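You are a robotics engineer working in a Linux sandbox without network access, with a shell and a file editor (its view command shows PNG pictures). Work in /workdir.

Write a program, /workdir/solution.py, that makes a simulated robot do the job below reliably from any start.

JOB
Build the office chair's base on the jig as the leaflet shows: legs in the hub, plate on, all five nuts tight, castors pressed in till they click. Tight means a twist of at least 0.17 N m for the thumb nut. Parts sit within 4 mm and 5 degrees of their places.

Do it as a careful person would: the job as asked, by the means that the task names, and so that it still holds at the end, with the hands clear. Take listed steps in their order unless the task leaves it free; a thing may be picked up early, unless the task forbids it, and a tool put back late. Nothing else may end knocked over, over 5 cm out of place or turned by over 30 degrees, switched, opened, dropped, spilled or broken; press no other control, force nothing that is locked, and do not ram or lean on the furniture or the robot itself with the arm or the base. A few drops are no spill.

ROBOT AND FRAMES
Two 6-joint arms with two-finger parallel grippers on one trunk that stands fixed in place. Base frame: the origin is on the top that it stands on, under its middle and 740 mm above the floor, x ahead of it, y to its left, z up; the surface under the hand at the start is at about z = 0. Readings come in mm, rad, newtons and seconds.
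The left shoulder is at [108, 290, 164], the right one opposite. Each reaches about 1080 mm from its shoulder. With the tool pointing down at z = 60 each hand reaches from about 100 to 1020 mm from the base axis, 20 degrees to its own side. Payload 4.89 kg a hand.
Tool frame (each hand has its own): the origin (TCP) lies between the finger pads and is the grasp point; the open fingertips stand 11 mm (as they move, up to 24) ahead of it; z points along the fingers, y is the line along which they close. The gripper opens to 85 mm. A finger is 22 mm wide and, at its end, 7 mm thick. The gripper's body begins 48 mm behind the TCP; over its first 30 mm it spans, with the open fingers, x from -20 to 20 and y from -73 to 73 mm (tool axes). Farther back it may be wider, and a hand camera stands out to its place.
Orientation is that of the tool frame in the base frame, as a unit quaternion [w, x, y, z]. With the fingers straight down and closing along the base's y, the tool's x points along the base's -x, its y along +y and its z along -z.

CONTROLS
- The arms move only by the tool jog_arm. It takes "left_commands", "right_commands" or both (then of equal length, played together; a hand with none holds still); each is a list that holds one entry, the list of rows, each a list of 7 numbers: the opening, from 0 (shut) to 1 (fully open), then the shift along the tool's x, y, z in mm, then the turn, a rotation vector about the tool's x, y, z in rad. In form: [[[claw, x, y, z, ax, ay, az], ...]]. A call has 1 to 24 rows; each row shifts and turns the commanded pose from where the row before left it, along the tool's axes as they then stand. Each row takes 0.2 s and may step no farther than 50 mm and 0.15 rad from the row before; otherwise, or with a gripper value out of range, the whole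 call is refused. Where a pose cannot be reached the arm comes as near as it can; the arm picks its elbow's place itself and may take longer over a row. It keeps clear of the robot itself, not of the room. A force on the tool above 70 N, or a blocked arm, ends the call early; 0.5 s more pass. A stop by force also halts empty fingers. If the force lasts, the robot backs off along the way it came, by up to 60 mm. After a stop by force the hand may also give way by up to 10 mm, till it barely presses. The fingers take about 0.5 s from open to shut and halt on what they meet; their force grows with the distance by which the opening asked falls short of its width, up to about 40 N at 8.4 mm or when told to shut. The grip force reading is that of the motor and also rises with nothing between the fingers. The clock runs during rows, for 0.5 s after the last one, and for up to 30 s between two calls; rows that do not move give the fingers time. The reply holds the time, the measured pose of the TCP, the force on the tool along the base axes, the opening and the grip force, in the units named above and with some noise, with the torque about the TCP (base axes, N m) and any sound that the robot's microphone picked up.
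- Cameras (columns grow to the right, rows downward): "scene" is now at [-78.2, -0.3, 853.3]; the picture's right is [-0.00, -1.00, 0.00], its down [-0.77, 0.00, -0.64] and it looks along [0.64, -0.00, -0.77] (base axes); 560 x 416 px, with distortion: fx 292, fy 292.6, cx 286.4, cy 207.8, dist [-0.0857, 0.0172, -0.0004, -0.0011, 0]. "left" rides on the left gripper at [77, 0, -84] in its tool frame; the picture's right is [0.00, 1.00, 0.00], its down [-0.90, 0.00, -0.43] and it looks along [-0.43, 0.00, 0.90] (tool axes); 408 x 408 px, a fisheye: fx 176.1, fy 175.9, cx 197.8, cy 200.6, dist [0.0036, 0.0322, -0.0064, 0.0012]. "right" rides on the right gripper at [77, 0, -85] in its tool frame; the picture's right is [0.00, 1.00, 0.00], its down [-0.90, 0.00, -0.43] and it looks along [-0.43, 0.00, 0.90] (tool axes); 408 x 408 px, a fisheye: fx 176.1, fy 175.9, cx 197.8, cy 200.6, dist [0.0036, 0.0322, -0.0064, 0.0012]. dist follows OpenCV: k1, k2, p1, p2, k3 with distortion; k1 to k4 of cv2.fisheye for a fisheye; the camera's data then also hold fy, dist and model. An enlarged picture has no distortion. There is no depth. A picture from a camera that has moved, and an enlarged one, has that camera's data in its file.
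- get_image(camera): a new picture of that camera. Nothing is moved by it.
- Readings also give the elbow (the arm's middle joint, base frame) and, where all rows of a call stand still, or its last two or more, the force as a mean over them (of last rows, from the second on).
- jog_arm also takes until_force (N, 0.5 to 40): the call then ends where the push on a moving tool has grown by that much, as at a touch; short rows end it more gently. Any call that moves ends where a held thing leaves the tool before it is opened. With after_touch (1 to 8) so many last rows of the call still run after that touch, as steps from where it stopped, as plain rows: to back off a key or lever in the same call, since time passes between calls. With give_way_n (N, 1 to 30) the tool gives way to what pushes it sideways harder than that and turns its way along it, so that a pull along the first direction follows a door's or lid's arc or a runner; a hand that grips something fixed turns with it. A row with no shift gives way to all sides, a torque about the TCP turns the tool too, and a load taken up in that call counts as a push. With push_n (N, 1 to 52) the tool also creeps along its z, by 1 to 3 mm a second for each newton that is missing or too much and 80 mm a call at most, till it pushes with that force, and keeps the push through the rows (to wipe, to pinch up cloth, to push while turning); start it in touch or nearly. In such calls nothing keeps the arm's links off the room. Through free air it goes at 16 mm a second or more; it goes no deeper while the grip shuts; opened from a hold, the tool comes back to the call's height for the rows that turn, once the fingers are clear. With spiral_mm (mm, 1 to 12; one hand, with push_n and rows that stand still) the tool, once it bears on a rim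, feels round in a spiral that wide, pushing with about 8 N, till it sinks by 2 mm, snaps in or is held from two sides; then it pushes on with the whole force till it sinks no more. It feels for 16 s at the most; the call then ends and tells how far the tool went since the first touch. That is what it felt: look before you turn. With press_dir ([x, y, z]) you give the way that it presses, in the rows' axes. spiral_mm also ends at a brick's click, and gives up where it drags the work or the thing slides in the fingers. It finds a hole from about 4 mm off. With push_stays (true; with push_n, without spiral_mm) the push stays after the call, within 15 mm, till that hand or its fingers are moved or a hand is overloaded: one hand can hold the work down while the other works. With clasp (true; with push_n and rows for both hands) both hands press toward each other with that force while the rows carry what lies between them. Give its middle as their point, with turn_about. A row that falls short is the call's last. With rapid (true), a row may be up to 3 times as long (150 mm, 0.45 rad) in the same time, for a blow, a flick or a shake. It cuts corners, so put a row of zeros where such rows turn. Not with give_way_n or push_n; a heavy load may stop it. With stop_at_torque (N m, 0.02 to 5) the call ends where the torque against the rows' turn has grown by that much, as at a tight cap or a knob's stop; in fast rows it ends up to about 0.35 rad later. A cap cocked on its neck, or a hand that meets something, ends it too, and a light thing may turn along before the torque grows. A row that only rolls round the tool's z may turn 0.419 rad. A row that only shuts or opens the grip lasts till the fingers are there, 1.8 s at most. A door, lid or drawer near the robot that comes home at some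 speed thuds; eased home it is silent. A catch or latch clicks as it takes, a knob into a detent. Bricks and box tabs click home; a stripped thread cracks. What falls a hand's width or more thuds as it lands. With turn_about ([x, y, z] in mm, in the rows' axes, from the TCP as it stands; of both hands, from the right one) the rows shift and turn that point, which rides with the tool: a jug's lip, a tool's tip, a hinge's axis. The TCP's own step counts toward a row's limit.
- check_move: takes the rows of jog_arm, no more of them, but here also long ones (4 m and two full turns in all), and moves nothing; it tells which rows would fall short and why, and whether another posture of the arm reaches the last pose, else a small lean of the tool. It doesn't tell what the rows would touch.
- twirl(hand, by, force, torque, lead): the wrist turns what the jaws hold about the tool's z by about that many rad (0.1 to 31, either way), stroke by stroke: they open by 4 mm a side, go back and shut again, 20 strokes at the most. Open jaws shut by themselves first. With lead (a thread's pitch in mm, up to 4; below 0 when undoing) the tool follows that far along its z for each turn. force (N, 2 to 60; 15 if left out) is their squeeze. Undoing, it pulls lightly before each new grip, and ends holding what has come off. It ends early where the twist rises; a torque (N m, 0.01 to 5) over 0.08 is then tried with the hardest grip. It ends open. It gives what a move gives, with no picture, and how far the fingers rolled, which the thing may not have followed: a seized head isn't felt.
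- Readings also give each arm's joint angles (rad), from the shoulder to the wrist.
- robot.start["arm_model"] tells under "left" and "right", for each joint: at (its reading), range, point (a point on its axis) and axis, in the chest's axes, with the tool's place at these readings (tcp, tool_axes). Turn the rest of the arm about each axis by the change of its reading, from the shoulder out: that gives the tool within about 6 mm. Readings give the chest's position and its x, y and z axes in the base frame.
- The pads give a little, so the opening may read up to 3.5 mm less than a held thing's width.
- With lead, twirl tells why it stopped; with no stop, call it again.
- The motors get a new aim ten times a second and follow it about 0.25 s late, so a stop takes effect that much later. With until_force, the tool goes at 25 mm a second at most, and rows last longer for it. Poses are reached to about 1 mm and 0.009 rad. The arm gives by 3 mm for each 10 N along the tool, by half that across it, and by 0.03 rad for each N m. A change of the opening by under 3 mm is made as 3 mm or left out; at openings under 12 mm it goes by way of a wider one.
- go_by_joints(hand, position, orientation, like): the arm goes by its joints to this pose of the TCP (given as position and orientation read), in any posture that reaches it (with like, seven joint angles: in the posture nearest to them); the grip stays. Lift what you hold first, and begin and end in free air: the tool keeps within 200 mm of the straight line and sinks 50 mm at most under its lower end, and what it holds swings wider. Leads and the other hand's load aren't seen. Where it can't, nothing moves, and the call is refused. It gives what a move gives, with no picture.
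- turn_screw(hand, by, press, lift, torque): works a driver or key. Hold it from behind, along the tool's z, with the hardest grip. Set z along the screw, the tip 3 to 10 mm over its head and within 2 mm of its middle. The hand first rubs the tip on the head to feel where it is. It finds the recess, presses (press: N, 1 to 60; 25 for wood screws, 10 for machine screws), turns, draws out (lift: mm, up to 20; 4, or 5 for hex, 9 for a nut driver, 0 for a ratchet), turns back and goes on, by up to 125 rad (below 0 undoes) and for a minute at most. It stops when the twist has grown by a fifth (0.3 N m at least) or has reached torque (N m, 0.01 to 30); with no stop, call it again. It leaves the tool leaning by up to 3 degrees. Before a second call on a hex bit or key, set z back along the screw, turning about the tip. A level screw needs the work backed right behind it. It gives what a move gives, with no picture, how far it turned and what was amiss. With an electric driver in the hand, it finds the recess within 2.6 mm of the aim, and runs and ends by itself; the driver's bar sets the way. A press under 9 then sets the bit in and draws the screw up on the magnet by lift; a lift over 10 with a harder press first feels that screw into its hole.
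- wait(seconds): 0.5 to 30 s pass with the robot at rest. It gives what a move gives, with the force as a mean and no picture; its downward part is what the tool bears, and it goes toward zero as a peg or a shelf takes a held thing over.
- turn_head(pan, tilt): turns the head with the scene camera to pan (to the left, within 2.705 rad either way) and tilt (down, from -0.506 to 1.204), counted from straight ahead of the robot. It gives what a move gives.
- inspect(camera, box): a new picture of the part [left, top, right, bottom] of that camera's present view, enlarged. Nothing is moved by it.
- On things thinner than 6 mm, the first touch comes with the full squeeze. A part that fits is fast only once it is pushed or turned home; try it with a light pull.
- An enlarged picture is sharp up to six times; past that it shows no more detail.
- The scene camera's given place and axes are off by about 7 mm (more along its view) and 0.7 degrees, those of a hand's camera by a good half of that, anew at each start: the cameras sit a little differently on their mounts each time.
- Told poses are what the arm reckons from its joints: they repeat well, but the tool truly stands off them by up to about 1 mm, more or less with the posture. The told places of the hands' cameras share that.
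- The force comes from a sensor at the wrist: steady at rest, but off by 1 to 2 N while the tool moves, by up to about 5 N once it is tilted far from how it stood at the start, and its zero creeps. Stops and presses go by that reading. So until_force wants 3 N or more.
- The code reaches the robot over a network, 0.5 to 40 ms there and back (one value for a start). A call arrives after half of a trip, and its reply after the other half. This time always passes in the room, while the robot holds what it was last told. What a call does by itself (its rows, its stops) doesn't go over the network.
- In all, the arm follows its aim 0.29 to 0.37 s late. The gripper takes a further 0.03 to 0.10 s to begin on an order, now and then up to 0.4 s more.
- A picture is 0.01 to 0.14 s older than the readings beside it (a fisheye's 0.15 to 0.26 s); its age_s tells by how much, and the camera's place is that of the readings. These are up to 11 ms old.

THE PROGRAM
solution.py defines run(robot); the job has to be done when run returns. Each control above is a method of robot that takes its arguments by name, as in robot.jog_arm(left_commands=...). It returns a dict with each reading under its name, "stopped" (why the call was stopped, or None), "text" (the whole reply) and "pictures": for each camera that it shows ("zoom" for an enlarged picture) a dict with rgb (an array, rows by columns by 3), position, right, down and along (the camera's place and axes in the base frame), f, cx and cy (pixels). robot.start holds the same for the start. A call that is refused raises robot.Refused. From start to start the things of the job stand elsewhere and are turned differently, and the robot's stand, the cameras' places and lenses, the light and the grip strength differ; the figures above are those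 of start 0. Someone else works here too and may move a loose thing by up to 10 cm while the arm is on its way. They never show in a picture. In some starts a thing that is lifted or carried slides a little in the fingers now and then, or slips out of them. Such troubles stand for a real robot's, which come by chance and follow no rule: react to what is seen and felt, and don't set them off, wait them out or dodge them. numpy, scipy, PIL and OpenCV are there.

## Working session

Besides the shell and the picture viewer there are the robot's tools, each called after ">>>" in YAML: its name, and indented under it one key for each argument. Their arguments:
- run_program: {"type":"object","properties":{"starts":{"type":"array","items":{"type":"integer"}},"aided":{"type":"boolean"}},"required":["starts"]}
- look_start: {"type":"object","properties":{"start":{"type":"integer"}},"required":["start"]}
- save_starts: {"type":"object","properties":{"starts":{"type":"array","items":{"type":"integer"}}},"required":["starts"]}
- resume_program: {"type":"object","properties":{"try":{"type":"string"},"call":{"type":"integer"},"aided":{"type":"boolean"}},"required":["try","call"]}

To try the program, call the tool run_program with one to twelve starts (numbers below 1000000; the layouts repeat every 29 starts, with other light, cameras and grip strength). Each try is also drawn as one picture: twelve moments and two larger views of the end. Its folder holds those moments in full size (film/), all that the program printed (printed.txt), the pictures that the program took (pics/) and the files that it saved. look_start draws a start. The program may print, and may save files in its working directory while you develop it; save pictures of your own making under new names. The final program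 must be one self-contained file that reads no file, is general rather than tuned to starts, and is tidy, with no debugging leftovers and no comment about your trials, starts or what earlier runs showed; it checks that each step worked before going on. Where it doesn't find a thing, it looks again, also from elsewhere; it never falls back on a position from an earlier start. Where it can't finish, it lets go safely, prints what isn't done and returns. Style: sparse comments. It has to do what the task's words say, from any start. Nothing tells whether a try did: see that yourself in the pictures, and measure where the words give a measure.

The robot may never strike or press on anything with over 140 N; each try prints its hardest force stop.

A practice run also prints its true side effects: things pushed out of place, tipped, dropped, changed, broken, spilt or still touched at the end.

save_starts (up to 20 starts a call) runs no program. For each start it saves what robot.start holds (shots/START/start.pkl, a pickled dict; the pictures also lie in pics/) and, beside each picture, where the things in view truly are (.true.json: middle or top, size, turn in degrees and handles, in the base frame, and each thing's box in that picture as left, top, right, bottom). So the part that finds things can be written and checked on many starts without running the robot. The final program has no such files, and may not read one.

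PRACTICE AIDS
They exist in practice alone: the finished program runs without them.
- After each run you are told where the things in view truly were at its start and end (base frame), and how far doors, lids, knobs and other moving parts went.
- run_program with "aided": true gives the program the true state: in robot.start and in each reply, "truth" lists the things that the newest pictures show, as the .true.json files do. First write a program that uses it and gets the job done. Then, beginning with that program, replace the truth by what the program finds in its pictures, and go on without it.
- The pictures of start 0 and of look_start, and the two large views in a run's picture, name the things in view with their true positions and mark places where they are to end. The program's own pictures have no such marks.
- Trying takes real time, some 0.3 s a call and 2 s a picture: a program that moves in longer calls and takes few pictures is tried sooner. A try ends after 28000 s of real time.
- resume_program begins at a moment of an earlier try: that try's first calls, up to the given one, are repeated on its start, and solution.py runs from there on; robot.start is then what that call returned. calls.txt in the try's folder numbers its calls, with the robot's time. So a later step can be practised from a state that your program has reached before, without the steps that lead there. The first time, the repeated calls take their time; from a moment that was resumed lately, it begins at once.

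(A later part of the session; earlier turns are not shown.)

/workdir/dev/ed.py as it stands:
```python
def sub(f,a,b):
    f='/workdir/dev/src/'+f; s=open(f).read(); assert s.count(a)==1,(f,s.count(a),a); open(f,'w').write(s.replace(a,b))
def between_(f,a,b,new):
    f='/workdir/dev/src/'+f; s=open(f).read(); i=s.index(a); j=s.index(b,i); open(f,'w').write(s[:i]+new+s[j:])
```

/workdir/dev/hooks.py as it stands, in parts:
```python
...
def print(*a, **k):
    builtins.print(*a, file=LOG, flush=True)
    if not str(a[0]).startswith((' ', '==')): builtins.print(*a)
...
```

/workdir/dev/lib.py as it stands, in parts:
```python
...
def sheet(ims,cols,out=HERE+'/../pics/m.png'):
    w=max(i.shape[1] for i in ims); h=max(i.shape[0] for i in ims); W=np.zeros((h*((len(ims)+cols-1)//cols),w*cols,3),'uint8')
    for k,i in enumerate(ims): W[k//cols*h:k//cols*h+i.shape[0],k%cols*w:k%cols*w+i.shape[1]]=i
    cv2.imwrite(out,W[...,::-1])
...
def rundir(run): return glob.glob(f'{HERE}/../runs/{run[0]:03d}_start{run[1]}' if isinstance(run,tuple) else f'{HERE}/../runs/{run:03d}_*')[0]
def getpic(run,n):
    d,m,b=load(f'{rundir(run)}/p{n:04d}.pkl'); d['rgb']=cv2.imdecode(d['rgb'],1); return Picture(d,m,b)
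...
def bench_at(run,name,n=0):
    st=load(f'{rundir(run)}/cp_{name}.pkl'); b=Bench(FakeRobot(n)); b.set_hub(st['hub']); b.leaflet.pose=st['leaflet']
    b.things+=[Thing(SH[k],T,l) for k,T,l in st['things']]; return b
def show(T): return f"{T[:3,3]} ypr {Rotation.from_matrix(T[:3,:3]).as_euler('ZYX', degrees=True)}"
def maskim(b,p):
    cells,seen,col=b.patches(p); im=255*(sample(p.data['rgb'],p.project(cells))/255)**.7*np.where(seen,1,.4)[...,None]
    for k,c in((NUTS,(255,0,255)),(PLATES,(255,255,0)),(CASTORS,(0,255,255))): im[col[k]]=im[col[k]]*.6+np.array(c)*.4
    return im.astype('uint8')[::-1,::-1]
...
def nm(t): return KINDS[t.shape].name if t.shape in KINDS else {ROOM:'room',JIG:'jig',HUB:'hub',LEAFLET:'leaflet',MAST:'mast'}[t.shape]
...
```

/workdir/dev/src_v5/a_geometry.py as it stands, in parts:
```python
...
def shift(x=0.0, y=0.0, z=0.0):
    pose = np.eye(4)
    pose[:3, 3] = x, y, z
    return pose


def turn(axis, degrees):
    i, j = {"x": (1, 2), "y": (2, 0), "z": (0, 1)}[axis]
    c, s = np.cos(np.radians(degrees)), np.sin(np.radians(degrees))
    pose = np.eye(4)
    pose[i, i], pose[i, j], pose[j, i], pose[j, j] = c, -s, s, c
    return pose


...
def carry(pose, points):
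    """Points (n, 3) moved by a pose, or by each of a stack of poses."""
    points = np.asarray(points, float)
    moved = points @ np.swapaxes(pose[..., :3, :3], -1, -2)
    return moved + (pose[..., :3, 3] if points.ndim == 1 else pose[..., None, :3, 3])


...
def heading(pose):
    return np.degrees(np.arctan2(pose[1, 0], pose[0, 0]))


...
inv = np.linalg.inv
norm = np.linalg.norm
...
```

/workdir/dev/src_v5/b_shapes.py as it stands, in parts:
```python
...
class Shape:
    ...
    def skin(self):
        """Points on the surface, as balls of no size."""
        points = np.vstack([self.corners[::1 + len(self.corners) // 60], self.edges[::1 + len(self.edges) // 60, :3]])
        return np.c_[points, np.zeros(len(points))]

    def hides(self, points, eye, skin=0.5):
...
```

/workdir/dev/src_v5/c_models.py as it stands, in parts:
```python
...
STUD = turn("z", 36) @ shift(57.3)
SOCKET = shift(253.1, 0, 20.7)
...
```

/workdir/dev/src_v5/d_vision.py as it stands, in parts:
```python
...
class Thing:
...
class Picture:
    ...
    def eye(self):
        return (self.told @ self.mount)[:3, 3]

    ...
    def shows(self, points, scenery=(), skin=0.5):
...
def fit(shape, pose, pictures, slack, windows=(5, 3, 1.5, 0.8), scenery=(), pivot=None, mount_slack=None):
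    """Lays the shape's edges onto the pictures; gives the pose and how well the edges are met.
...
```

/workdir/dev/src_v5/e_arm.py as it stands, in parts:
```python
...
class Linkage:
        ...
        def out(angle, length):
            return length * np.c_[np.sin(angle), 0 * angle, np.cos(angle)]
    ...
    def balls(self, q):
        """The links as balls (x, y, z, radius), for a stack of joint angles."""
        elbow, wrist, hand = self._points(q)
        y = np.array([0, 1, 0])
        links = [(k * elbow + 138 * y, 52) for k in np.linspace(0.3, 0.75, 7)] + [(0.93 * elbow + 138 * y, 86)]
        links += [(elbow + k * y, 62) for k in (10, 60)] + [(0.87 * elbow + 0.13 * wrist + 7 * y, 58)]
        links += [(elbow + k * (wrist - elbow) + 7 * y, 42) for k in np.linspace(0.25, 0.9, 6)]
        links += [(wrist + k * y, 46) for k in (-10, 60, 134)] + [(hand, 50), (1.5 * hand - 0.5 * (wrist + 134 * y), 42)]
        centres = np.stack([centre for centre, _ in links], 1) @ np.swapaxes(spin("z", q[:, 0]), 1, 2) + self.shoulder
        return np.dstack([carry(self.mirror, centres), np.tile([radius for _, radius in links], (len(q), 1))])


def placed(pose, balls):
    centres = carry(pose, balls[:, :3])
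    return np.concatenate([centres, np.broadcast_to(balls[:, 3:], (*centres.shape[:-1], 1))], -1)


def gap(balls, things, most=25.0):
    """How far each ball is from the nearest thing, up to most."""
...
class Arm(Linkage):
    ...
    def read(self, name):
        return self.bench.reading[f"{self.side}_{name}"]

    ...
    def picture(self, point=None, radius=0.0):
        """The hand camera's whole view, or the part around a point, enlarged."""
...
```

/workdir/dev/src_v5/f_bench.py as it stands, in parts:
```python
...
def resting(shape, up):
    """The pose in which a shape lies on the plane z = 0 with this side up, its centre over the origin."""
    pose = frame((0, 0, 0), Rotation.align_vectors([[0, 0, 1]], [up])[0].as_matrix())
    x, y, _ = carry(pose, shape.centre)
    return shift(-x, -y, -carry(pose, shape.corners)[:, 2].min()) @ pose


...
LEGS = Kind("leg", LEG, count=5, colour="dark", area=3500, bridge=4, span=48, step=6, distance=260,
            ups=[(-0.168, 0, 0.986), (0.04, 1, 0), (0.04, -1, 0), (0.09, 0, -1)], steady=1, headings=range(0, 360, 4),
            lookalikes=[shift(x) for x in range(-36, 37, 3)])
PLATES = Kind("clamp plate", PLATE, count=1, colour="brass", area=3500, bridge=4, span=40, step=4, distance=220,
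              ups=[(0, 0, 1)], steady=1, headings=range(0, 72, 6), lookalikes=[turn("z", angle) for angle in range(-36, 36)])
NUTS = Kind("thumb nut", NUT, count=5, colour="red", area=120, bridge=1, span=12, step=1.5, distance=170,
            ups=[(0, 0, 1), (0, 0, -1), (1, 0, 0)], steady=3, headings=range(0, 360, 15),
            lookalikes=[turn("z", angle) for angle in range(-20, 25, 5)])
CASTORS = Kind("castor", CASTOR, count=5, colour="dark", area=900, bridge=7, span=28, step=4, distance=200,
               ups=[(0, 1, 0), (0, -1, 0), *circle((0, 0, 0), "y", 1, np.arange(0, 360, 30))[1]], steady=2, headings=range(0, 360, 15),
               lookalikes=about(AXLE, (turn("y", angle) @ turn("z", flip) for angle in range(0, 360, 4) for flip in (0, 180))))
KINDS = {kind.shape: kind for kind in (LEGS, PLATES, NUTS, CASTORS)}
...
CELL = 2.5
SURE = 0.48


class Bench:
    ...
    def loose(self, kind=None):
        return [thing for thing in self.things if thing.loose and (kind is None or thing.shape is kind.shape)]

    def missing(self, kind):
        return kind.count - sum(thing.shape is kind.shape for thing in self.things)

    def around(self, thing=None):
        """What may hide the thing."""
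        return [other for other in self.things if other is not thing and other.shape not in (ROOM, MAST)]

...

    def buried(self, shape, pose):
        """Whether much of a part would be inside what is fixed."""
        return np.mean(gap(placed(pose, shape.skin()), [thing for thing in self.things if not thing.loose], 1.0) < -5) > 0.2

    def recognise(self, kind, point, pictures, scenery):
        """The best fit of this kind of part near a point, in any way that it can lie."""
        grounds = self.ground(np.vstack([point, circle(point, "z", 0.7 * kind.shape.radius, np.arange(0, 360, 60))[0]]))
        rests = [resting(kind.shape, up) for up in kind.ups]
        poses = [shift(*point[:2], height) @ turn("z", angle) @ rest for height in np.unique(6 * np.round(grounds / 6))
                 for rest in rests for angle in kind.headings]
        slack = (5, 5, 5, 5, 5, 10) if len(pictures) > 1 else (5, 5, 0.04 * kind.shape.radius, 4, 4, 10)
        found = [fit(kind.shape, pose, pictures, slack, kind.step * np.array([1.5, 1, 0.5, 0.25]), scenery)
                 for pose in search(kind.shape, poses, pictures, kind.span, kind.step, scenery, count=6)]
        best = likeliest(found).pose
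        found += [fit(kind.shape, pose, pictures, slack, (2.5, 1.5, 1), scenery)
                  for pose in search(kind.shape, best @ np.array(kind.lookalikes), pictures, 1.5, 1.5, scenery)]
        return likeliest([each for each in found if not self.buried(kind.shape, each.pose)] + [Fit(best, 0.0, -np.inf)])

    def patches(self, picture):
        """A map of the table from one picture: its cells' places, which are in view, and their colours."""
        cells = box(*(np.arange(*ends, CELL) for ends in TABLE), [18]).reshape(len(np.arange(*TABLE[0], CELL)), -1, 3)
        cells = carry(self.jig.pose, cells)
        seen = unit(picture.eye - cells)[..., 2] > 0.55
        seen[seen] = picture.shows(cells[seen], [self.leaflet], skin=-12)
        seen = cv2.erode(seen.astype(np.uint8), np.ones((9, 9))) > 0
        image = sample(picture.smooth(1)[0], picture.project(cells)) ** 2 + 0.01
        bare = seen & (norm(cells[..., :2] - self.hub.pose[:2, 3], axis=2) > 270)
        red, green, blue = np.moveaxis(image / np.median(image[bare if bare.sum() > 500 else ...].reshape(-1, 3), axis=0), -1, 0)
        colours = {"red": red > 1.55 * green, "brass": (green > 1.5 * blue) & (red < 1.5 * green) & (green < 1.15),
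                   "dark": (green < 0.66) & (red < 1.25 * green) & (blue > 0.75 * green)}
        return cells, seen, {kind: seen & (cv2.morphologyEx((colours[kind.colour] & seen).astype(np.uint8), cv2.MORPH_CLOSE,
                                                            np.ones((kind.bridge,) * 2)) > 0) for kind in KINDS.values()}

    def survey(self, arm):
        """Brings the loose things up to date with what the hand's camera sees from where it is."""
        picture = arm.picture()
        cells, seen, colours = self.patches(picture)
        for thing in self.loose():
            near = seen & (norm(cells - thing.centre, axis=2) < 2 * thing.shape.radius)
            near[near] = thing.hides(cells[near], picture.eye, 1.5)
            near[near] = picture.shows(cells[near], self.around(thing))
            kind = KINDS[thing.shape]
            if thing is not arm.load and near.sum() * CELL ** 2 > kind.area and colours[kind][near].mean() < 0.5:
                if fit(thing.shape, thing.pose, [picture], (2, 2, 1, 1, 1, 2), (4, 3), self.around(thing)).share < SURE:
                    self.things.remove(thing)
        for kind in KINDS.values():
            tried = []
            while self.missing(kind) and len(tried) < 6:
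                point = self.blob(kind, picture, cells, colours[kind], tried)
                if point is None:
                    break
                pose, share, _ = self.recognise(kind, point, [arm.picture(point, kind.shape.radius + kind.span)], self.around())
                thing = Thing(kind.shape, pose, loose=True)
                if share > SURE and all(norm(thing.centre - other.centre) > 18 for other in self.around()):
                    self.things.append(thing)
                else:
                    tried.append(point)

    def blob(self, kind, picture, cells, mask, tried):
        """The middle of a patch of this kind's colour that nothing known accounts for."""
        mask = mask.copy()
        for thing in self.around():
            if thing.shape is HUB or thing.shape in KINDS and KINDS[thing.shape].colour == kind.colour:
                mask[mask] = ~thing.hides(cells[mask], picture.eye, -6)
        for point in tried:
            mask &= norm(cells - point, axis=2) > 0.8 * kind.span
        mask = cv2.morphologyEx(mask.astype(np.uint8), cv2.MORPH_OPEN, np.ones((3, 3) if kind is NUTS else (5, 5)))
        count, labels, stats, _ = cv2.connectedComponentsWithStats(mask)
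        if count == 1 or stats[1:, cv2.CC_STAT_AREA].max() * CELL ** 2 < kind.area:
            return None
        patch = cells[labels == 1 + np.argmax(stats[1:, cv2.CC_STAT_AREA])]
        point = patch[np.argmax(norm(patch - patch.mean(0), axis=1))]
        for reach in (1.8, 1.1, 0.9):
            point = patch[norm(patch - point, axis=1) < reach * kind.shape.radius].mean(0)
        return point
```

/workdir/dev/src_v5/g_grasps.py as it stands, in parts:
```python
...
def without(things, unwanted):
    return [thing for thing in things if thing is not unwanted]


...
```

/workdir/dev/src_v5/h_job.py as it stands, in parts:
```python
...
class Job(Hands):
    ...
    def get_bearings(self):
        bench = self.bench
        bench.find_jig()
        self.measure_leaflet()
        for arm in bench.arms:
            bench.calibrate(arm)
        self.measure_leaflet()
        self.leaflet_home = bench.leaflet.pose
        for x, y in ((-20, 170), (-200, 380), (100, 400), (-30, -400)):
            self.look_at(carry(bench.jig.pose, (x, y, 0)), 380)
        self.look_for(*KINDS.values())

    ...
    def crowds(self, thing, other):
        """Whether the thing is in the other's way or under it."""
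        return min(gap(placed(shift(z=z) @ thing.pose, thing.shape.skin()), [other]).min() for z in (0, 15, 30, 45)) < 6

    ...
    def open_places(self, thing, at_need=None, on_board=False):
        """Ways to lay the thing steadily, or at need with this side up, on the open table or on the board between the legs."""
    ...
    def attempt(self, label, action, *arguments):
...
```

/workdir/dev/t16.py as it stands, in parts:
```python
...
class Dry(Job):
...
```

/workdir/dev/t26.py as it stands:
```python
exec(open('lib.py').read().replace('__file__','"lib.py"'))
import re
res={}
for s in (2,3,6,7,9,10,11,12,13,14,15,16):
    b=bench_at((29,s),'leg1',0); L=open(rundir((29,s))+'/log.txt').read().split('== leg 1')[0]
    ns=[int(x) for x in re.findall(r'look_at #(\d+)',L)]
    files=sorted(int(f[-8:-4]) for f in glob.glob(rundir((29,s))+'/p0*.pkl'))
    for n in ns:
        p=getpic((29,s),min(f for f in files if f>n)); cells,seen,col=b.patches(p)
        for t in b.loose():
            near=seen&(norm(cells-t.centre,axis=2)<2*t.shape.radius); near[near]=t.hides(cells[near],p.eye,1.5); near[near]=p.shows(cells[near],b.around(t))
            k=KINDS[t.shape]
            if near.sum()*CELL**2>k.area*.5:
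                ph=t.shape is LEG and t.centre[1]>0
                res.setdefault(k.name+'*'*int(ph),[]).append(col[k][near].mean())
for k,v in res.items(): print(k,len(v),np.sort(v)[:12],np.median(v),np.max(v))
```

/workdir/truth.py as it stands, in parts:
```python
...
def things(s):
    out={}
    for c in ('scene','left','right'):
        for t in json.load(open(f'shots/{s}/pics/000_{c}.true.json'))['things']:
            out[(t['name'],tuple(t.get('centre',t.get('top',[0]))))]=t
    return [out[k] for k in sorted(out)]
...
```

```bash
cd /workdir/dev; diff -rq src src_v5; cat > x3.py <<'E'
from ed import *
F='src/f_bench.py'
between_(F,'    def buried(self, shape, pose):','    def recognise(','''    def possible(self, shape, pose, scenery):
        """Whether a part has room to be there."""
        inside = gap(placed(pose, shape.skin()), [self.room, *(thing for thing in scenery if not thing.loose)], 1.0) < -5
        return inside.mean() < 0.2 and gap(np.r_[carry(pose, shape.centre), 0][None], scenery)[0] > 2

''')
sub(F,'if not self.buried(kind.shape, each.pose)]','if self.possible(kind.shape, each.pose, scenery)]')
sub(F,'''        colours = {"red": red > 1.55 * green, "brass": (green > 1.5 * blue) & (red < 1.5 * green) & (green < 1.15),
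                   "dark": (green < 0.66) & (red < 1.25 * green) & (blue > 0.75 * green)}
''','''        light = cv2.morphologyEx(np.float32(green * seen), cv2.MORPH_CLOSE, cv2.getStructuringElement(cv2.MORPH_ELLIPSE, (29, 29)))
        colours = {"red": red > 1.55 * green, "brass": (green > 1.5 * blue) & (red < 1.5 * green) & (green < 1.15),
                   "dark": (green < 0.66 * light.clip(1, 1.3)) & (red < 1.25 * green) & (blue > 0.75 * green)}
''')
between_(F,'        for thing in self.loose():\n            near = seen','    def blob(','''
        def tint(thing):
            """How much of the thing's outline has its colour; nan where little of it shows."""
            near = seen & (norm(cells - thing.centre, axis=2) < 2 * thing.shape.radius)
            near[near] = thing.hides(cells[near], picture.eye, 1.5)
            near[near] = picture.shows(cells[near], self.around(thing))
            return colours[KINDS[thing.shape]][near].mean() if near.sum() * CELL ** 2 > KINDS[thing.shape].area else np.nan

        for thing in self.loose():
            if thing is not arm.load and tint(thing) < 0.5:
                if fit(thing.shape, thing.pose, [picture], (2, 2, 1, 1, 1, 2), (4, 3), self.around(thing)).share < SURE:
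                    self.things.remove(thing)
        for kind in KINDS.values():
            tried = []
            while self.missing(kind) and len(tried) < 6:
                point = self.blob(kind, picture, cells, colours[kind], tried)
                if point is None:
                    break
                pose, share, _ = self.recognise(kind, point, [arm.picture(point, kind.shape.radius + kind.span)], self.around())
                thing = Thing(kind.shape, pose, loose=True)
                if share > CERTAIN or share > SURE and tint(thing) > 0.5:
                    self.things.append(thing)
                else:
                    tried.append(point)

''')
sub(F,'SURE = 0.48\n','SURE, CERTAIN = 0.48, 0.78\n')
F='src/h_job.py'
sub(F,'((-20, 170), (-200, 380), (100, 400), (-30, -400))','((-30, -400), (-20, 170), (-200, 380), (100, 400))')
sub('src/e_arm.py','links += [(wrist + k * y, 46) for k in (-10, 60, 134)]','links += [(wrist - 5 * y, 62)] + [(wrist + k * y, 46) for k in (60, 134)]')
E
cat ed.py; python3 x3.py; sed -n '/def survey/,/def blob/p' src/f_bench.py; grep -h "leant" ../runs/02[6-9]_*/log.txt | cut -c1-330 | head -20
```

```text
def sub(f,a,b):
    f='/workdir/dev/src/'+f; s=open(f).read(); assert s.count(a)==1,(f,s.count(a),a); open(f,'w').write(s.replace(a,b))
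def between_(f,a,b,new):
    f='/workdir/dev/src/'+f; s=open(f).read(); i=s.index(a); j=s.index(b,i); open(f,'w').write(s[:i]+new+s[j:])
    def survey(self, arm):
        """Brings the loose things up to date with what the hand's camera sees from where it is."""
        picture = arm.picture()
        cells, seen, colours = self.patches(picture)
        for thing in self.loose():
            near = seen & (norm(cells - thing.centre, axis=2) < 2 * thing.shape.radius)
            near[near] = thing.hides(cells[near], picture.eye, 1.5)
            near[near] = picture.shows(cells[near], self.around(thing))
            kind = KINDS[thing.shape]
            if thing is not arm.load and near.sum() * CELL ** 2 > kind.area and colours[kind][near].mean() < 0.5:
                if fit(thing.shape, thing.pose, [picture], (2, 2, 1, 1, 1, 2), (4, 3), self.around(thing)).share < SURE:
                    self.things.remove(thing)
        for kind in KINDS.values():
            tried = []
            while self.missing(kind) and len(tried) < 6:
                point = self.blob(kind, picture, cells, colours[kind], tried)
                if point is None:
                    break
                pose, share, _ = self.recognise(kind, point, [arm.picture(point, kind.shape.radius + kind.span)], self.around())
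                thing = Thing(kind.shape, pose, loose=True)
                if share > SURE and all(norm(thing.centre - other.centre) > 18 for other in self.around()):
                    self.things.append(thing)
                else:
                    tried.append(point)

    def blob(self, kind, picture, cells, mask, tried):
right 0.1 [  9.8 111.9  43.3] -6 ['the right upper arm leant on something, up to 5 N'] [(45, 151, 321), (45, 151, 321), (45, 151, 321), (48, 200, 327)]
right 0.2 [ 19.9 109.6  45.2] 10 ['the right upper arm leant on something, up to 10 N'] [(59, 119, 332), (59, 119, 332), (61, 140, 336), (68, 199, 348)]
right 0.34 [ 33.9 109.8  45.2] 23 ['the right upper arm leant on something, up to 9 N'] [(65, 73, 344), (66, 79, 346), (76, 139, 367), (87, 200, 388)]
right 0.5 [ 49.9 112.7  42.4] 23 ['the right upper arm leant on something, up to 9 N'] [(58, 19, 353), (73, 80, 385), (88, 139, 416), (103, 199, 447)]
right 0.7 [ 70.  119.   34.9] 2 ['the right forearm leant on something, up to 12 N'] [(57, 20, 411), (77, 79, 460), (97, 140, 510), (117, 200, 559)]
left 0.3 [ 30.2 109.8  44.5] 27 ['the left upper arm leant on something, up to 9 N'] [(76, 137, 366), (76, 137, 366), (76, 139, 367), (84, 200, 382)]
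left 0.4 [ 40.1 111.4  44. ] 27 ['the left upper arm leant on something, up to 6 N'] [(75, 101, 378), (75, 101, 378), (82, 140, 392), (92, 199, 413)]
left 0.5 [ 49.9 113.6  41.5] 19 ['the left upper arm leant on something, up to 7 N'] [(70, 64, 387), (74, 80, 395), (87, 139, 422), (100, 199, 450)]
    #604 t=1921.3 jog_arm {'until_force': 5} p=[441.8, -110.7, 120.3] F=[-1.3, -1.6, 1.3] w=57.4 g=36.9 ['the left forearm leant on something, up to 6 N', 'stopped in row 12 (left hand): TOUCH']Traceback (most recent call last):
  File "/workdir/dev/x3.py", line 3, in <module>
    between_(F,'    def buried(self, shape, pose):','    def recognise(','''    def possible(self, shape, pose, scenery):
    ~~~~~~~~^^^^^^^^^^^^^^^^^^^^^^^^^^^^^^^^^^^^^^^^^^^^^^^^^^^^^^^^^^^^^^^^^^^^^^^^^^^^^^^^^^^^^^^^^^^^^^^^^^^^^^^^^^^^^
            """Whether a part has room to be there."""
            ^^^^^^^^^^^^^^^^^^^^^^^^^^^^^^^^^^^^^^^^^^
    ...<2 lines>...
    
    
    ''')
    ^^^^
  File "/workdir/dev/ed.py", line 4, in between_
    f='/workdir/dev/src/'+f; s=open(f).read(); i=s.index(a); j=s.index(b,i); open(f,'w').write(s[:i]+new+s[j:])
                               ~~~~^^^
FileNotFoundError: [Errno 2] No such file or directory: '/workdir/dev/src/src/f_bench.py'
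```

```bash
cd /workdir/dev; sed -i "s#'src/#'#g" x3.py; python3 x3.py; grep -n "wrist - 5" src/e_arm.py
cat > t28.py <<'E'
exec(open('lib.py').read().replace('__file__','"lib.py"'))
import re
ims=[]
for s,n in ((3,87),(9,None),(10,None),(12,None)):
    b=bench_at((29,s),'leg1',0)
    if n is None:
        L=open(rundir((29,s))+'/log.txt').read().split('== leg 1')[0]
        ns=[int(x) for x in re.findall(r'look_at #(\d+)',L)]
        files=sorted(int(f[-8:-4]) for f in glob.glob(rundir((29,s))+'/p0*.pkl')); n=min(f for f in files if f>ns[0])
    p=getpic((29,s),n); ims.append(maskim(b,p))
sheet(ims,2)
E
python3 t28.py; python3 t26.py
```

```text
79:        links += [(wrist - 5 * y, 62)] + [(wrist + k * y, 46) for k in (60, 134)] + [(hand, 50), (1.5 * hand - 0.5 * (wrist + 134 * y), 42)]
thumb nut 163 [0.77 0.8  0.83 0.83 0.85 0.85 0.85 0.85 0.87 0.87 0.87 0.87] 0.9811320754716981 1.0
castor 171 [0.39 0.55 0.71 0.71 0.73 0.73 0.74 0.74 0.75 0.75 0.75 0.76] 0.8757396449704142 1.0
leg 62 [0.35 0.54 0.55 0.66 0.75 0.83 0.88 0.89 0.89 0.9  0.91 0.91] 0.9762589436549737 0.9974538510502864
leg* 5 [0.12 0.18 0.23 0.27 0.54] 0.23076923076923078 0.5399515738498789
clamp plate 1 [0.1] 0.10028653295128939 0.10028653295128939
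```

View /workdir/pics/m.png

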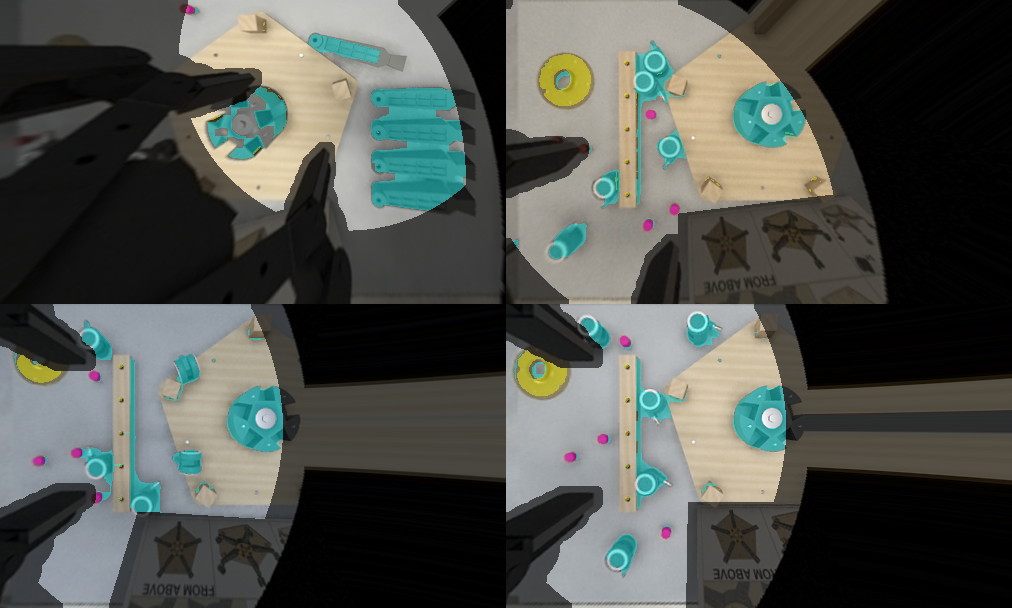

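```bash
cd /workdir/dev; python3 - <<'E'
from ed import *
sub('f_bench.py','np.float32(green * seen)','np.float32(blue * seen)')
sub('f_bench.py','light.clip(1, 1.3)','light.clip(1)')
E
python3 t28.py; python3 t26.py
```

```text
thumb nut 163 [0.77 0.8  0.83 0.83 0.85 0.85 0.85 0.85 0.87 0.87 0.87 0.87] 0.9811320754716981 1.0
castor 171 [0.39 0.53 0.71 0.71 0.72 0.74 0.74 0.74 0.74 0.75 0.75 0.75] 0.8609154929577465 1.0
leg 62 [0.35 0.54 0.56 0.66 0.75 0.83 0.88 0.89 0.89 0.89 0.91 0.91] 0.9762589436549737 0.9974538510502864
leg* 5 [0.08 0.16 0.18 0.26 0.37] 0.17506631299734748 0.36561743341404357
clamp plate 1 [0.1] 0.10028653295128939 0.10028653295128939
```

View /workdir/pics/m.png

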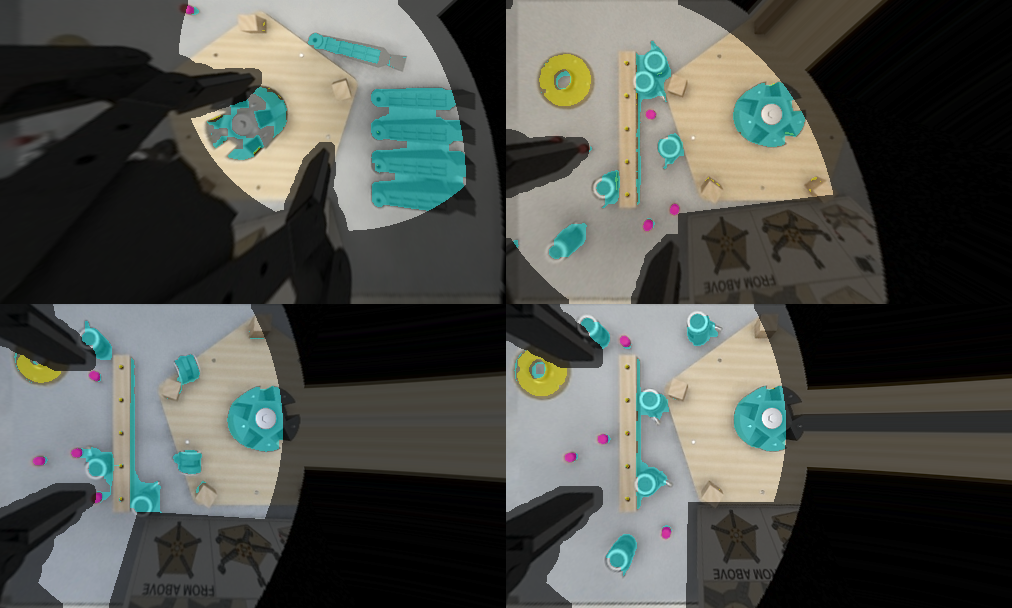

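```bash
cd /workdir/dev; cat t16.py; cat > t29.py <<'E'
exec(open('lib.py').read().replace('__file__','"lib.py"'))
for run,cp in (((29,15),'thumbnut5'),((29,2),'castor5')):
    print(glob.glob(rundir(run)+'/cp_*')[-3:])
    b=bench_at(run,cp,run[1])
    for t in b.loose(): print(nm(t),show(inv(b.jig.pose)@t.pose))
E
python3 t29.py; grep -n "no way" -B8 ../runs/029_start15/log.txt | cut -c1-200 | head -30;  grep -n "no way" -B8 ../runs/029_start2/log.txt | cut -c1-200 | head -24
```

```text
# offline dry run of the planner on true layouts
exec(open('lib.py').read().replace('__file__','"lib.py"'))
print({name(Thing(s,None)):len(g) for s,g in GRASPS.items()})
SEED=int(os.environ.get('SEED',0))
class Dry(Job):
    def __init__(s,n):
        Job.__init__(s,FakeRobot(n)); s.bench=true_bench(n); s.leaflet_home=s.bench.leaflet.pose; s.steps.pop(0); s.log=[]; r=np.random.default_rng(n+SEED)
        for t in s.bench.loose(CASTORS):
            if abs(t.pose[2,1])>.9 and r.random()<.5: t.pose=t.pose@shift(*CASTOR.centre)@turn('x',180)@shift(*-CASTOR.centre)
    def study(s,arm,thing): return True
    def take(s,arm,thing,grasp):
        arm.load,arm.hold,arm.grasp=thing,inv(grasp.pose),grasp; arm.let_go=lambda: setattr(arm,'load',None); s.log.append(f'{arm.side[0].upper()}{name(thing)[:2]}{s.move.cost:.0f}')
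    def lift(s,arm): pass
    def set_down(s,arm,place): arm.load.pose=place.pose; s.log[-1]+='>table'
    def insert(s,arm,place):
        if place.cost: s.log[-1]+='(SWIVEL)'
        arm.load.pose=place.pose
    def press_home(s,arm): return True
    def glance(s,arm,thing,slack=None): return True
    def tighten(s,nut,seat):
        g=[g for g in GRASPS[NUT] if lean(g.pose)>179 and g.cost<1]
        c=min(awkwardness(a,[nut.pose],g,without(s.bench.things,nut)).min() for a in s.bench.arms)
        if c>2: s.log.append(f'twirl{c:.0f}')
    def slide_leaflet(s,goal):
        b=s.bench; c=plan(b.arms,b.things,[b.leaflet],[Place(goal)],[],Counter())
        s.log.append(f'LEAF{(goal-s.leaflet_home)[0,3]:.0f},{(goal-s.leaflet_home)[1,3]:.0f}[{c.arm.side[0]}{c.cost:.0f}]'); b.leaflet.pose=goal
    def recover(s): pass
ATTEMPTS=1
if __name__=='__main__':
  for n in map(int,sys.argv[1:]) if sys.argv[1:] else range(18):
    j=Dry(n); t0=time.time()
    for st in j.steps:
        ok=j.attempt(*st); j.log.append('|')
        if not ok: break
    j.move_leaflet(j.leaflet_home) if apart(j.leaflet_home,j.bench.leaflet.pose)[0]>15 else 0
    print(n,true_hub(n)[:2],' '.join(j.log),f'{time.time()-t0:.0f}s',flush=True)
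['/workdir/dev/../runs/029_start15/cp_thumbnut4.pkl', '/workdir/dev/../runs/029_start15/cp_leg1.pkl', '/workdir/dev/../runs/029_start15/cp_leg5.pkl']
castor [-49.5  440.47  24.99] ypr [25.34 -0.85 91.1 ]
castor [-176.01  184.8    25.06] ypr [-169.37    0.02   89.96]
castor [-104.58  217.57   25.26] ypr [95.66 -2.16 91.1 ]
castor [-40.54 556.41  25.41] ypr [ 0.2   0.16 90.32]
castor [193.35 279.53  26.86] ypr [-62.31  -0.24  92.01]
['/workdir/dev/../runs/029_start2/cp_thumbnut4.pkl', '/workdir/dev/../runs/029_start2/cp_leg1.pkl', '/workdir/dev/../runs/029_start2/cp_leg5.pkl']
castor [  60.45 -601.31   20.85] ypr [-2.77 44.85 -0.31]
99-    hover hub [172] [-1.2 -0.3 -0.  -0.   0.  -0.1] 0.57 10 
100-    #174 t=369.6 jog_arm {'until_force': 5} p=[524.6, -70.1, 63.2] F=[-0.8, 1.4, -2.9] w=47.2 g=41.4 ['stopped in row 19 (right hand): TOUCH']
101-   -> depth [ 0.1 -0.6  0.6  0.1 -0.2  0.1]
102-    glance leg [177] [ 0.8 -0.3 -1.4  0.1  0.1 -0.1] 0.91 105 | est-true [-0.1 -0.7  1.4] yaw -144.0 tilt 0
103-== leg 5 call 177 t=372.7 real 520 missing [0, 0, 0, 0]
104-  make_room #177 cost inf
105-    study leg [182, 184] [-0.8  1.3  2.9  5.2  0.9  1.8] 0.23 -58 | est-true [-39.6 181.1 -11.8] yaw 72.0 tilt 0
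106-    recognise leg [182, 184] -> [737.4 325.9 -11.8] ypr [ 179.8   -8.1 -178.5] 0.45 -0 | est-true [-76.6 185.6 -31.9] yaw 72.0 tilt 0 26.9s
107:leg 5: there is no way to take a leg to its seat
--
251-    study nut [380, 382] [ 1.4  4.3 -7.1 -3.2  2.2 -5.4] 0.14 -38 | est-true [-61.9  25.3  -1.5] yaw 100.0 tilt 0
252-    recognise thumb nut [380, 382] -> [607.5  65.9  80.5] ypr [-138.   -82.1 -130.2] 0.27 -27 | est-true [-53.1  27.5   3.6] yaw 100.0 tilt 0 1.0s
253-  make_room #382 cost 27.5
254-    study nut [385, 387] [ 0.8 -0.   0.2  1.4 -2.7 -1.3] 0.62 27 | est-true [ 0.9 -1.5  0.6] yaw 43.0 tilt 90
255-    recognise thumb nut [385, 387] -> [578.6 100.3  23.4] ypr [ 121.5  -88.2 -167.5] 0.67 35 | est-true [ 0.3 -2.2  0.1] yaw 43.0 tilt 90 0.7s
256-  make_room #387 cost inf
257-    study nut [390, 392] [ 0.5  0.5  1.3 -0.   0.3 -1. ] 0.67 34 | est-true [ 0.8 -1.6  1.4] yaw 43.0 tilt 90
258-    recognise thumb nut [390, 392] -> [578.9 100.7  23.8] ypr [-144.   -78.1   97.8] 0.72 43 | est-true [ 0.7 -1.7  0.5] yaw 43.0 tilt 90 0.7s
259:thumb nut 4: there is no way to take a thumb nut to its seat
--
294-  look_at #435 [764.2 234.7   0. ] 280
295-  look_at #438 [284.  474.2   0. ] 280
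296-  look_at #441 [284.2 234.3   0. ] 280
297-  look_at #443 [524.4  -5.5   0. ] 280
298-    recognise thumb nut [448] -> [704.9 -99.7  33.9] ypr [-139.4    0.9 -177.9] 0.86 30 | est-true [ 0.2 -0.9  0.4] yaw -162.0 tilt 180 0.6s
299-  make_room #448 cost inf
300-    study nut [451, 453] [ 0.   0.4 -1.1  0.8 -0.4  0. ] 0.62 25 | est-true [ 0.3 -0.5 -0.7] yaw -162.0 tilt 180
301-    recognise thumb nut [451, 453] -> [704.8 -99.2  32.7] ypr [ 85.3   1.5 176.9] 0.62 25 | est-true [ 0.3 -0.5 -0.8] yaw -162.0 tilt 180 0.8s
302:thumb nut 5: there is no way to take a thumb nut to its seat
303-  make_room #453 cost inf
414-    #611 t=1910.1 jog_arm {'push_n': 28} p=[400.6, -110.5, 127.0] F=[-1.0, 3.1, 29.2] w=48.1 g=45.5 []
415-    #612 t=1911.9 jog_arm {'push_n': 32} p=[400.5, -110.6, 126.8] F=[-1.6, 3.0, 30.9] w=48.1 g=46.0 []
416-    #613 t=1913.8 jog_arm {'push_n': 36} p=[400.7, -110.4, 125.9] F=[-1.7, 5.2, 35.8] w=48.1 g=46.1 ['heard: snap']
417-    #614 t=1915.6 jog_arm {'push_n': 2} p=[399.6, -109.8, 126.0] F=[3.4, 1.3, 1.3] w=48.1 g=45.2 []
418-== castor 5 call 616 t=1918.6 real 1804 missing [0, 0, 0, 0]
419-  make_room #616 cost inf
420-    study castor [620, 622] [ 0.6 -0.4 -2.4  0.  -0.2  0.2] 0.82 178 | est-true [-0.7  0.1 -0.2] yaw -2.0 tilt 45
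421-    recognise castor [620, 622] -> [ 674.7 -556.7   18.4] ypr [-2.5 44.6 -0.1] 0.82 177 | est-true [-0.7  0.1 -0.2] yaw -2.0 tilt 45 11.1s
422:castor 5: there is no way to take a castor to its seat
423-  make_room #622 cost inf
424-    study castor [625, 627] [0.  0.4 0.2 0.3 0.  0. ] 0.80 171 | est-true [-0.7  0.5  0.1] yaw -2.0 tilt 45
425-    recognise castor [625, 627] -> [ 674.6 -556.1   19.5] ypr [-2.3 45.7  0.4] 0.81 171 | est-true [-0.8  0.6  0.4] yaw -2.0 tilt 45 5.9s
426:castor 5: there is no way to take a castor to its seat
427-  make_room #627 cost inf
428-    study castor [630, 632] [ 0.1 -0.1 -0.1 -0.1 -1.1 -0.2] 0.83 185 | est-true [-0.8  0.5  0.3] yaw -2.0 tilt 45
429-    recognise castor [630, 632] -> [ 674.6 -556.2   19. ] ypr [-2.5 44.9  0.1] 0.83 182 | est-true [-0.8  0.5  0.3] yaw -2.0 tilt 45 6.5s
430:castor 5: there is no way to take a castor to its seat
431-  make_room #632 cost inf
432-    study castor [635, 637] [-0.  -0.1 -0.2 -0.1  0.1 -0. ] 0.83 182 | est-true [-0.8  0.4  0.1] yaw -2.0 tilt 45
433-    recognise castor [635, 637] -> [ 674.6 -556.4   18.8] ypr [-2.5 44.8 -0. ] 0.82 177 | est-true [-0.8  0.4  0.2] yaw -2.0 tilt 45 11.9s
434:castor 5: there is no way to take a castor to its seat
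435-  make_room #637 cost inf
436-    study castor [640, 642] [ 0.   0.  -0.1 -0.1 -0.1  0. ] 0.82 178 | est-true [-0.8  0.4  0.1] yaw -2.0 tilt 45
437-    recognise castor [640, 642] -> [ 674.6 -556.4   18.6] ypr [-2.5 44.7 -0.1] 0.81 172 | est-true [-0.8  0.4  0.1] yaw -2.0 tilt 45 5.6s
```

```bash
cd /workdir/dev; cat > t30.py <<'E'
# Monte Carlo of fallen parts
exec(open('t16.py').read().replace("__name__=='__main__'","False"))
import io,contextlib as cl
def state(n,kind,k):
    j=Dry(n); b=j.bench; H=b.hub.pose; order=[LEGS,PLATES,NUTS,CASTORS]; steps=list(j.steps)
    first={LEGS:0,PLATES:5,NUTS:6,CASTORS:11}[kind]
    for i,st in enumerate(steps[:first+k]):
        kk=LEGS if i<5 else PLATES if i<6 else NUTS if i<11 else CASTORS
        t=b.loose(kk)[0]; t.loose=False
        t.pose=H if kk is PLATES else H@st[2]@(np.eye(4) if kk is LEGS else STUD@shift(z=3) if kk is NUTS else SOCKET)
    for t in b.loose():
        if any(j.crowds(t,o) for o in b.things if not o.loose and o.shape in KINDS): t.pose=j.open_places(t)[0].pose
    return j,steps[first+k]
def fallen(j,kind,r,up,xy):
    b=j.bench; t=b.loose(kind)[0]; P=shift(*carry(b.jig.pose,(*xy,0)))@turn('z',r.uniform(0,360))@resting(kind.shape,up)
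    others=without(b.things,t)
    for z in (0,12,65):
        Q=shift(z=z)@P; sk=placed(Q,kind.shape.skin())
        if gap(sk,others).min()>-1:
            low=sk[sk[:,2]<z+3]
            if z==0 or np.mean(gap(low,others)<3)>0.8: t.pose=Q; return t
            return None
UPS={NUTS:[(0,0,1),(0,0,-1),(1,0,0)],CASTORS:[(0,1,0),(0,-1,0),(0,1,0),(-.71,0,.71),(.9,0,.43),(0,0,-1)],LEGS:LEGS.ups,PLATES:[(0,0,1)]}
if __name__=='__main__':
  kind={'nut':NUTS,'castor':CASTORS,'leg':LEGS,'plate':PLATES}[sys.argv[1]]; r=np.random.default_rng(int(sys.argv[3]) if sys.argv[3:] else 0); done=0; bad=0
  while done<int(sys.argv[2]):
    n=int(r.integers(18)); k=int(r.integers(kind.count)) if kind is not NUTS and kind is not CASTORS else 4
    j,st=state(n,kind,k); up=UPS[kind][r.integers(len(UPS[kind]))]
    xy=r.normal(0,130,2) if kind is NUTS and r.random()<.6 else (r.uniform(-300,280),r.uniform(-600,600) if kind is not LEGS else r.uniform(-500,0))
    t=fallen(j,kind,r,up,xy)
    if t is None: continue
    P=t.pose
    if kind is LEGS:
        for o in j.bench.loose(kind):
            if o is not t: j.bench.things.remove(o)
    done+=1; t0=time.time(); out=io.StringIO()
    with cl.redirect_stdout(out): ok=j.attempt(*st)
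    bad+=not ok
    print('ok ' if ok else 'BAD',n,k,np.round(xy),'z%.0f'%carry(P,kind.shape.centre)[2],up,'yaw %.0f'%heading(P),' '.join(j.log),out.getvalue().strip()[:70],f'{time.time()-t0:.0f}s',flush=True)
    if not ok: pickle.dump((n,k,P),open(f'/tmp/bad_{sys.argv[1]}_{done}.pkl','wb'))
  print(bad,'of',done)
E
(timeout 550 python3 t30.py nut 60 > /tmp/mc_nut.txt 2>&1 &) ; timeout 550 python3 t30.py castor 60 > /tmp/mc_castor.txt 2>&1; sleep 5; grep -c ^ok /tmp/mc_*.txt; grep -v ^ok /tmp/mc_nut.txt /tmp/mc_castor.txt | cut -c1-170
```

```text
/tmp/mc_castor.txt:53
/tmp/mc_nut.txt:9
/tmp/mc_nut.txt:{'leg': 55, 'clamp plate': 180, 'thumb nut': 240, 'castor': 270, 'leaflet': 54}
/tmp/mc_nut.txt:BAD 15 4 [83. 14.] z10 (0, 0, -1) yaw 113  thumb nut 5: there is no way to take a thumb nut to its seat 0s
/tmp/mc_nut.txt:BAD 13 4 [269. 223.] z10 (0, 0, -1) yaw 54  thumb nut 5: there is no way to take a thumb nut to its seat 29s
/tmp/mc_nut.txt:BAD 12 4 [175. 102.] z10 (0, 0, -1) yaw -39  thumb nut 5: there is no way to take a thumb nut to its seat 0s
/tmp/mc_nut.txt:BAD 10 4 [226. -64.] z10 (0, 0, -1) yaw -72  thumb nut 5: there is no way to take a thumb nut to its seat 0s
/tmp/mc_nut.txt:BAD 9 4 [-45. 546.] z10 (0, 0, -1) yaw -0  thumb nut 5: there is no way to take a thumb nut to its seat 27s
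/tmp/mc_nut.txt:BAD 0 4 [277. 539.] z10 (0, 0, -1) yaw -14  thumb nut 5: there is no way to take a thumb nut to its seat 0s
/tmp/mc_nut.txt:BAD 14 4 [134.  21.] z24 (1, 0, 0) yaw -64  thumb nut 5: there is no way to take a thumb nut to its seat 0s
/tmp/mc_nut.txt:BAD 4 4 [ 65. 129.] z10 (0, 0, -1) yaw -84  thumb nut 5: there is no way to take a thumb nut to its seat 0s
/tmp/mc_nut.txt:BAD 7 4 [-166.  -93.] z10 (0, 0, -1) yaw 84  thumb nut 5: there is no way to take a thumb nut to its seat 0s
/tmp/mc_nut.txt:BAD 2 4 [-262.  410.] z10 (0, 0, -1) yaw -156  thumb nut 5: there is no way to take a thumb nut to its seat 0s
/tmp/mc_nut.txt:BAD 11 4 [102. 110.] z10 (0, 0, -1) yaw -87  thumb nut 5: there is no way to take a thumb nut to its seat 0s
/tmp/mc_nut.txt:BAD 14 4 [-134. -136.] z10 (0, 0, -1) yaw -76  thumb nut 5: there is no way to take a thumb nut to its seat 0s
/tmp/mc_castor.txt:{'leg': 55, 'clamp plate': 180, 'thumb nut': 240, 'castor': 270, 'leaflet': 54}
/tmp/mc_castor.txt:BAD 15 4 [-144. -551.] z19 (-0.71, 0, 0.71) yaw 6  castor 5: there is no way to take a castor to its seat 0s
/tmp/mc_castor.txt:BAD 11 4 [  -4. -187.] z53 (0, 0, -1) yaw 178  castor 5: there is no way to take a castor to its seat 2s
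/tmp/mc_castor.txt:BAD 11 4 [-157. -431.] z41 (0, 0, -1) yaw 61  castor 5: there is no way to take a castor to its seat 2s
/tmp/mc_castor.txt:BAD 16 4 [-226. -512.] z41 (0, 0, -1) yaw -155  castor 5: there is no way to take a castor to its seat 3s
/tmp/mc_castor.txt:BAD 10 4 [  38. -552.] z41 (0, 0, -1) yaw 76  castor 5: there is no way to take a castor to its seat 1s
/tmp/mc_castor.txt:BAD 13 4 [-45. 106.] z53 (0.9, 0, 0.43) yaw 46  castor 5: there is no way to take a castor to its seat 0s
/tmp/mc_castor.txt:BAD 7 4 [114. 260.] z24 (0, 1, 0) yaw -127  castor 5: there is no way to take a castor to its seat 0s
/tmp/mc_castor.txt:7 of 60
```

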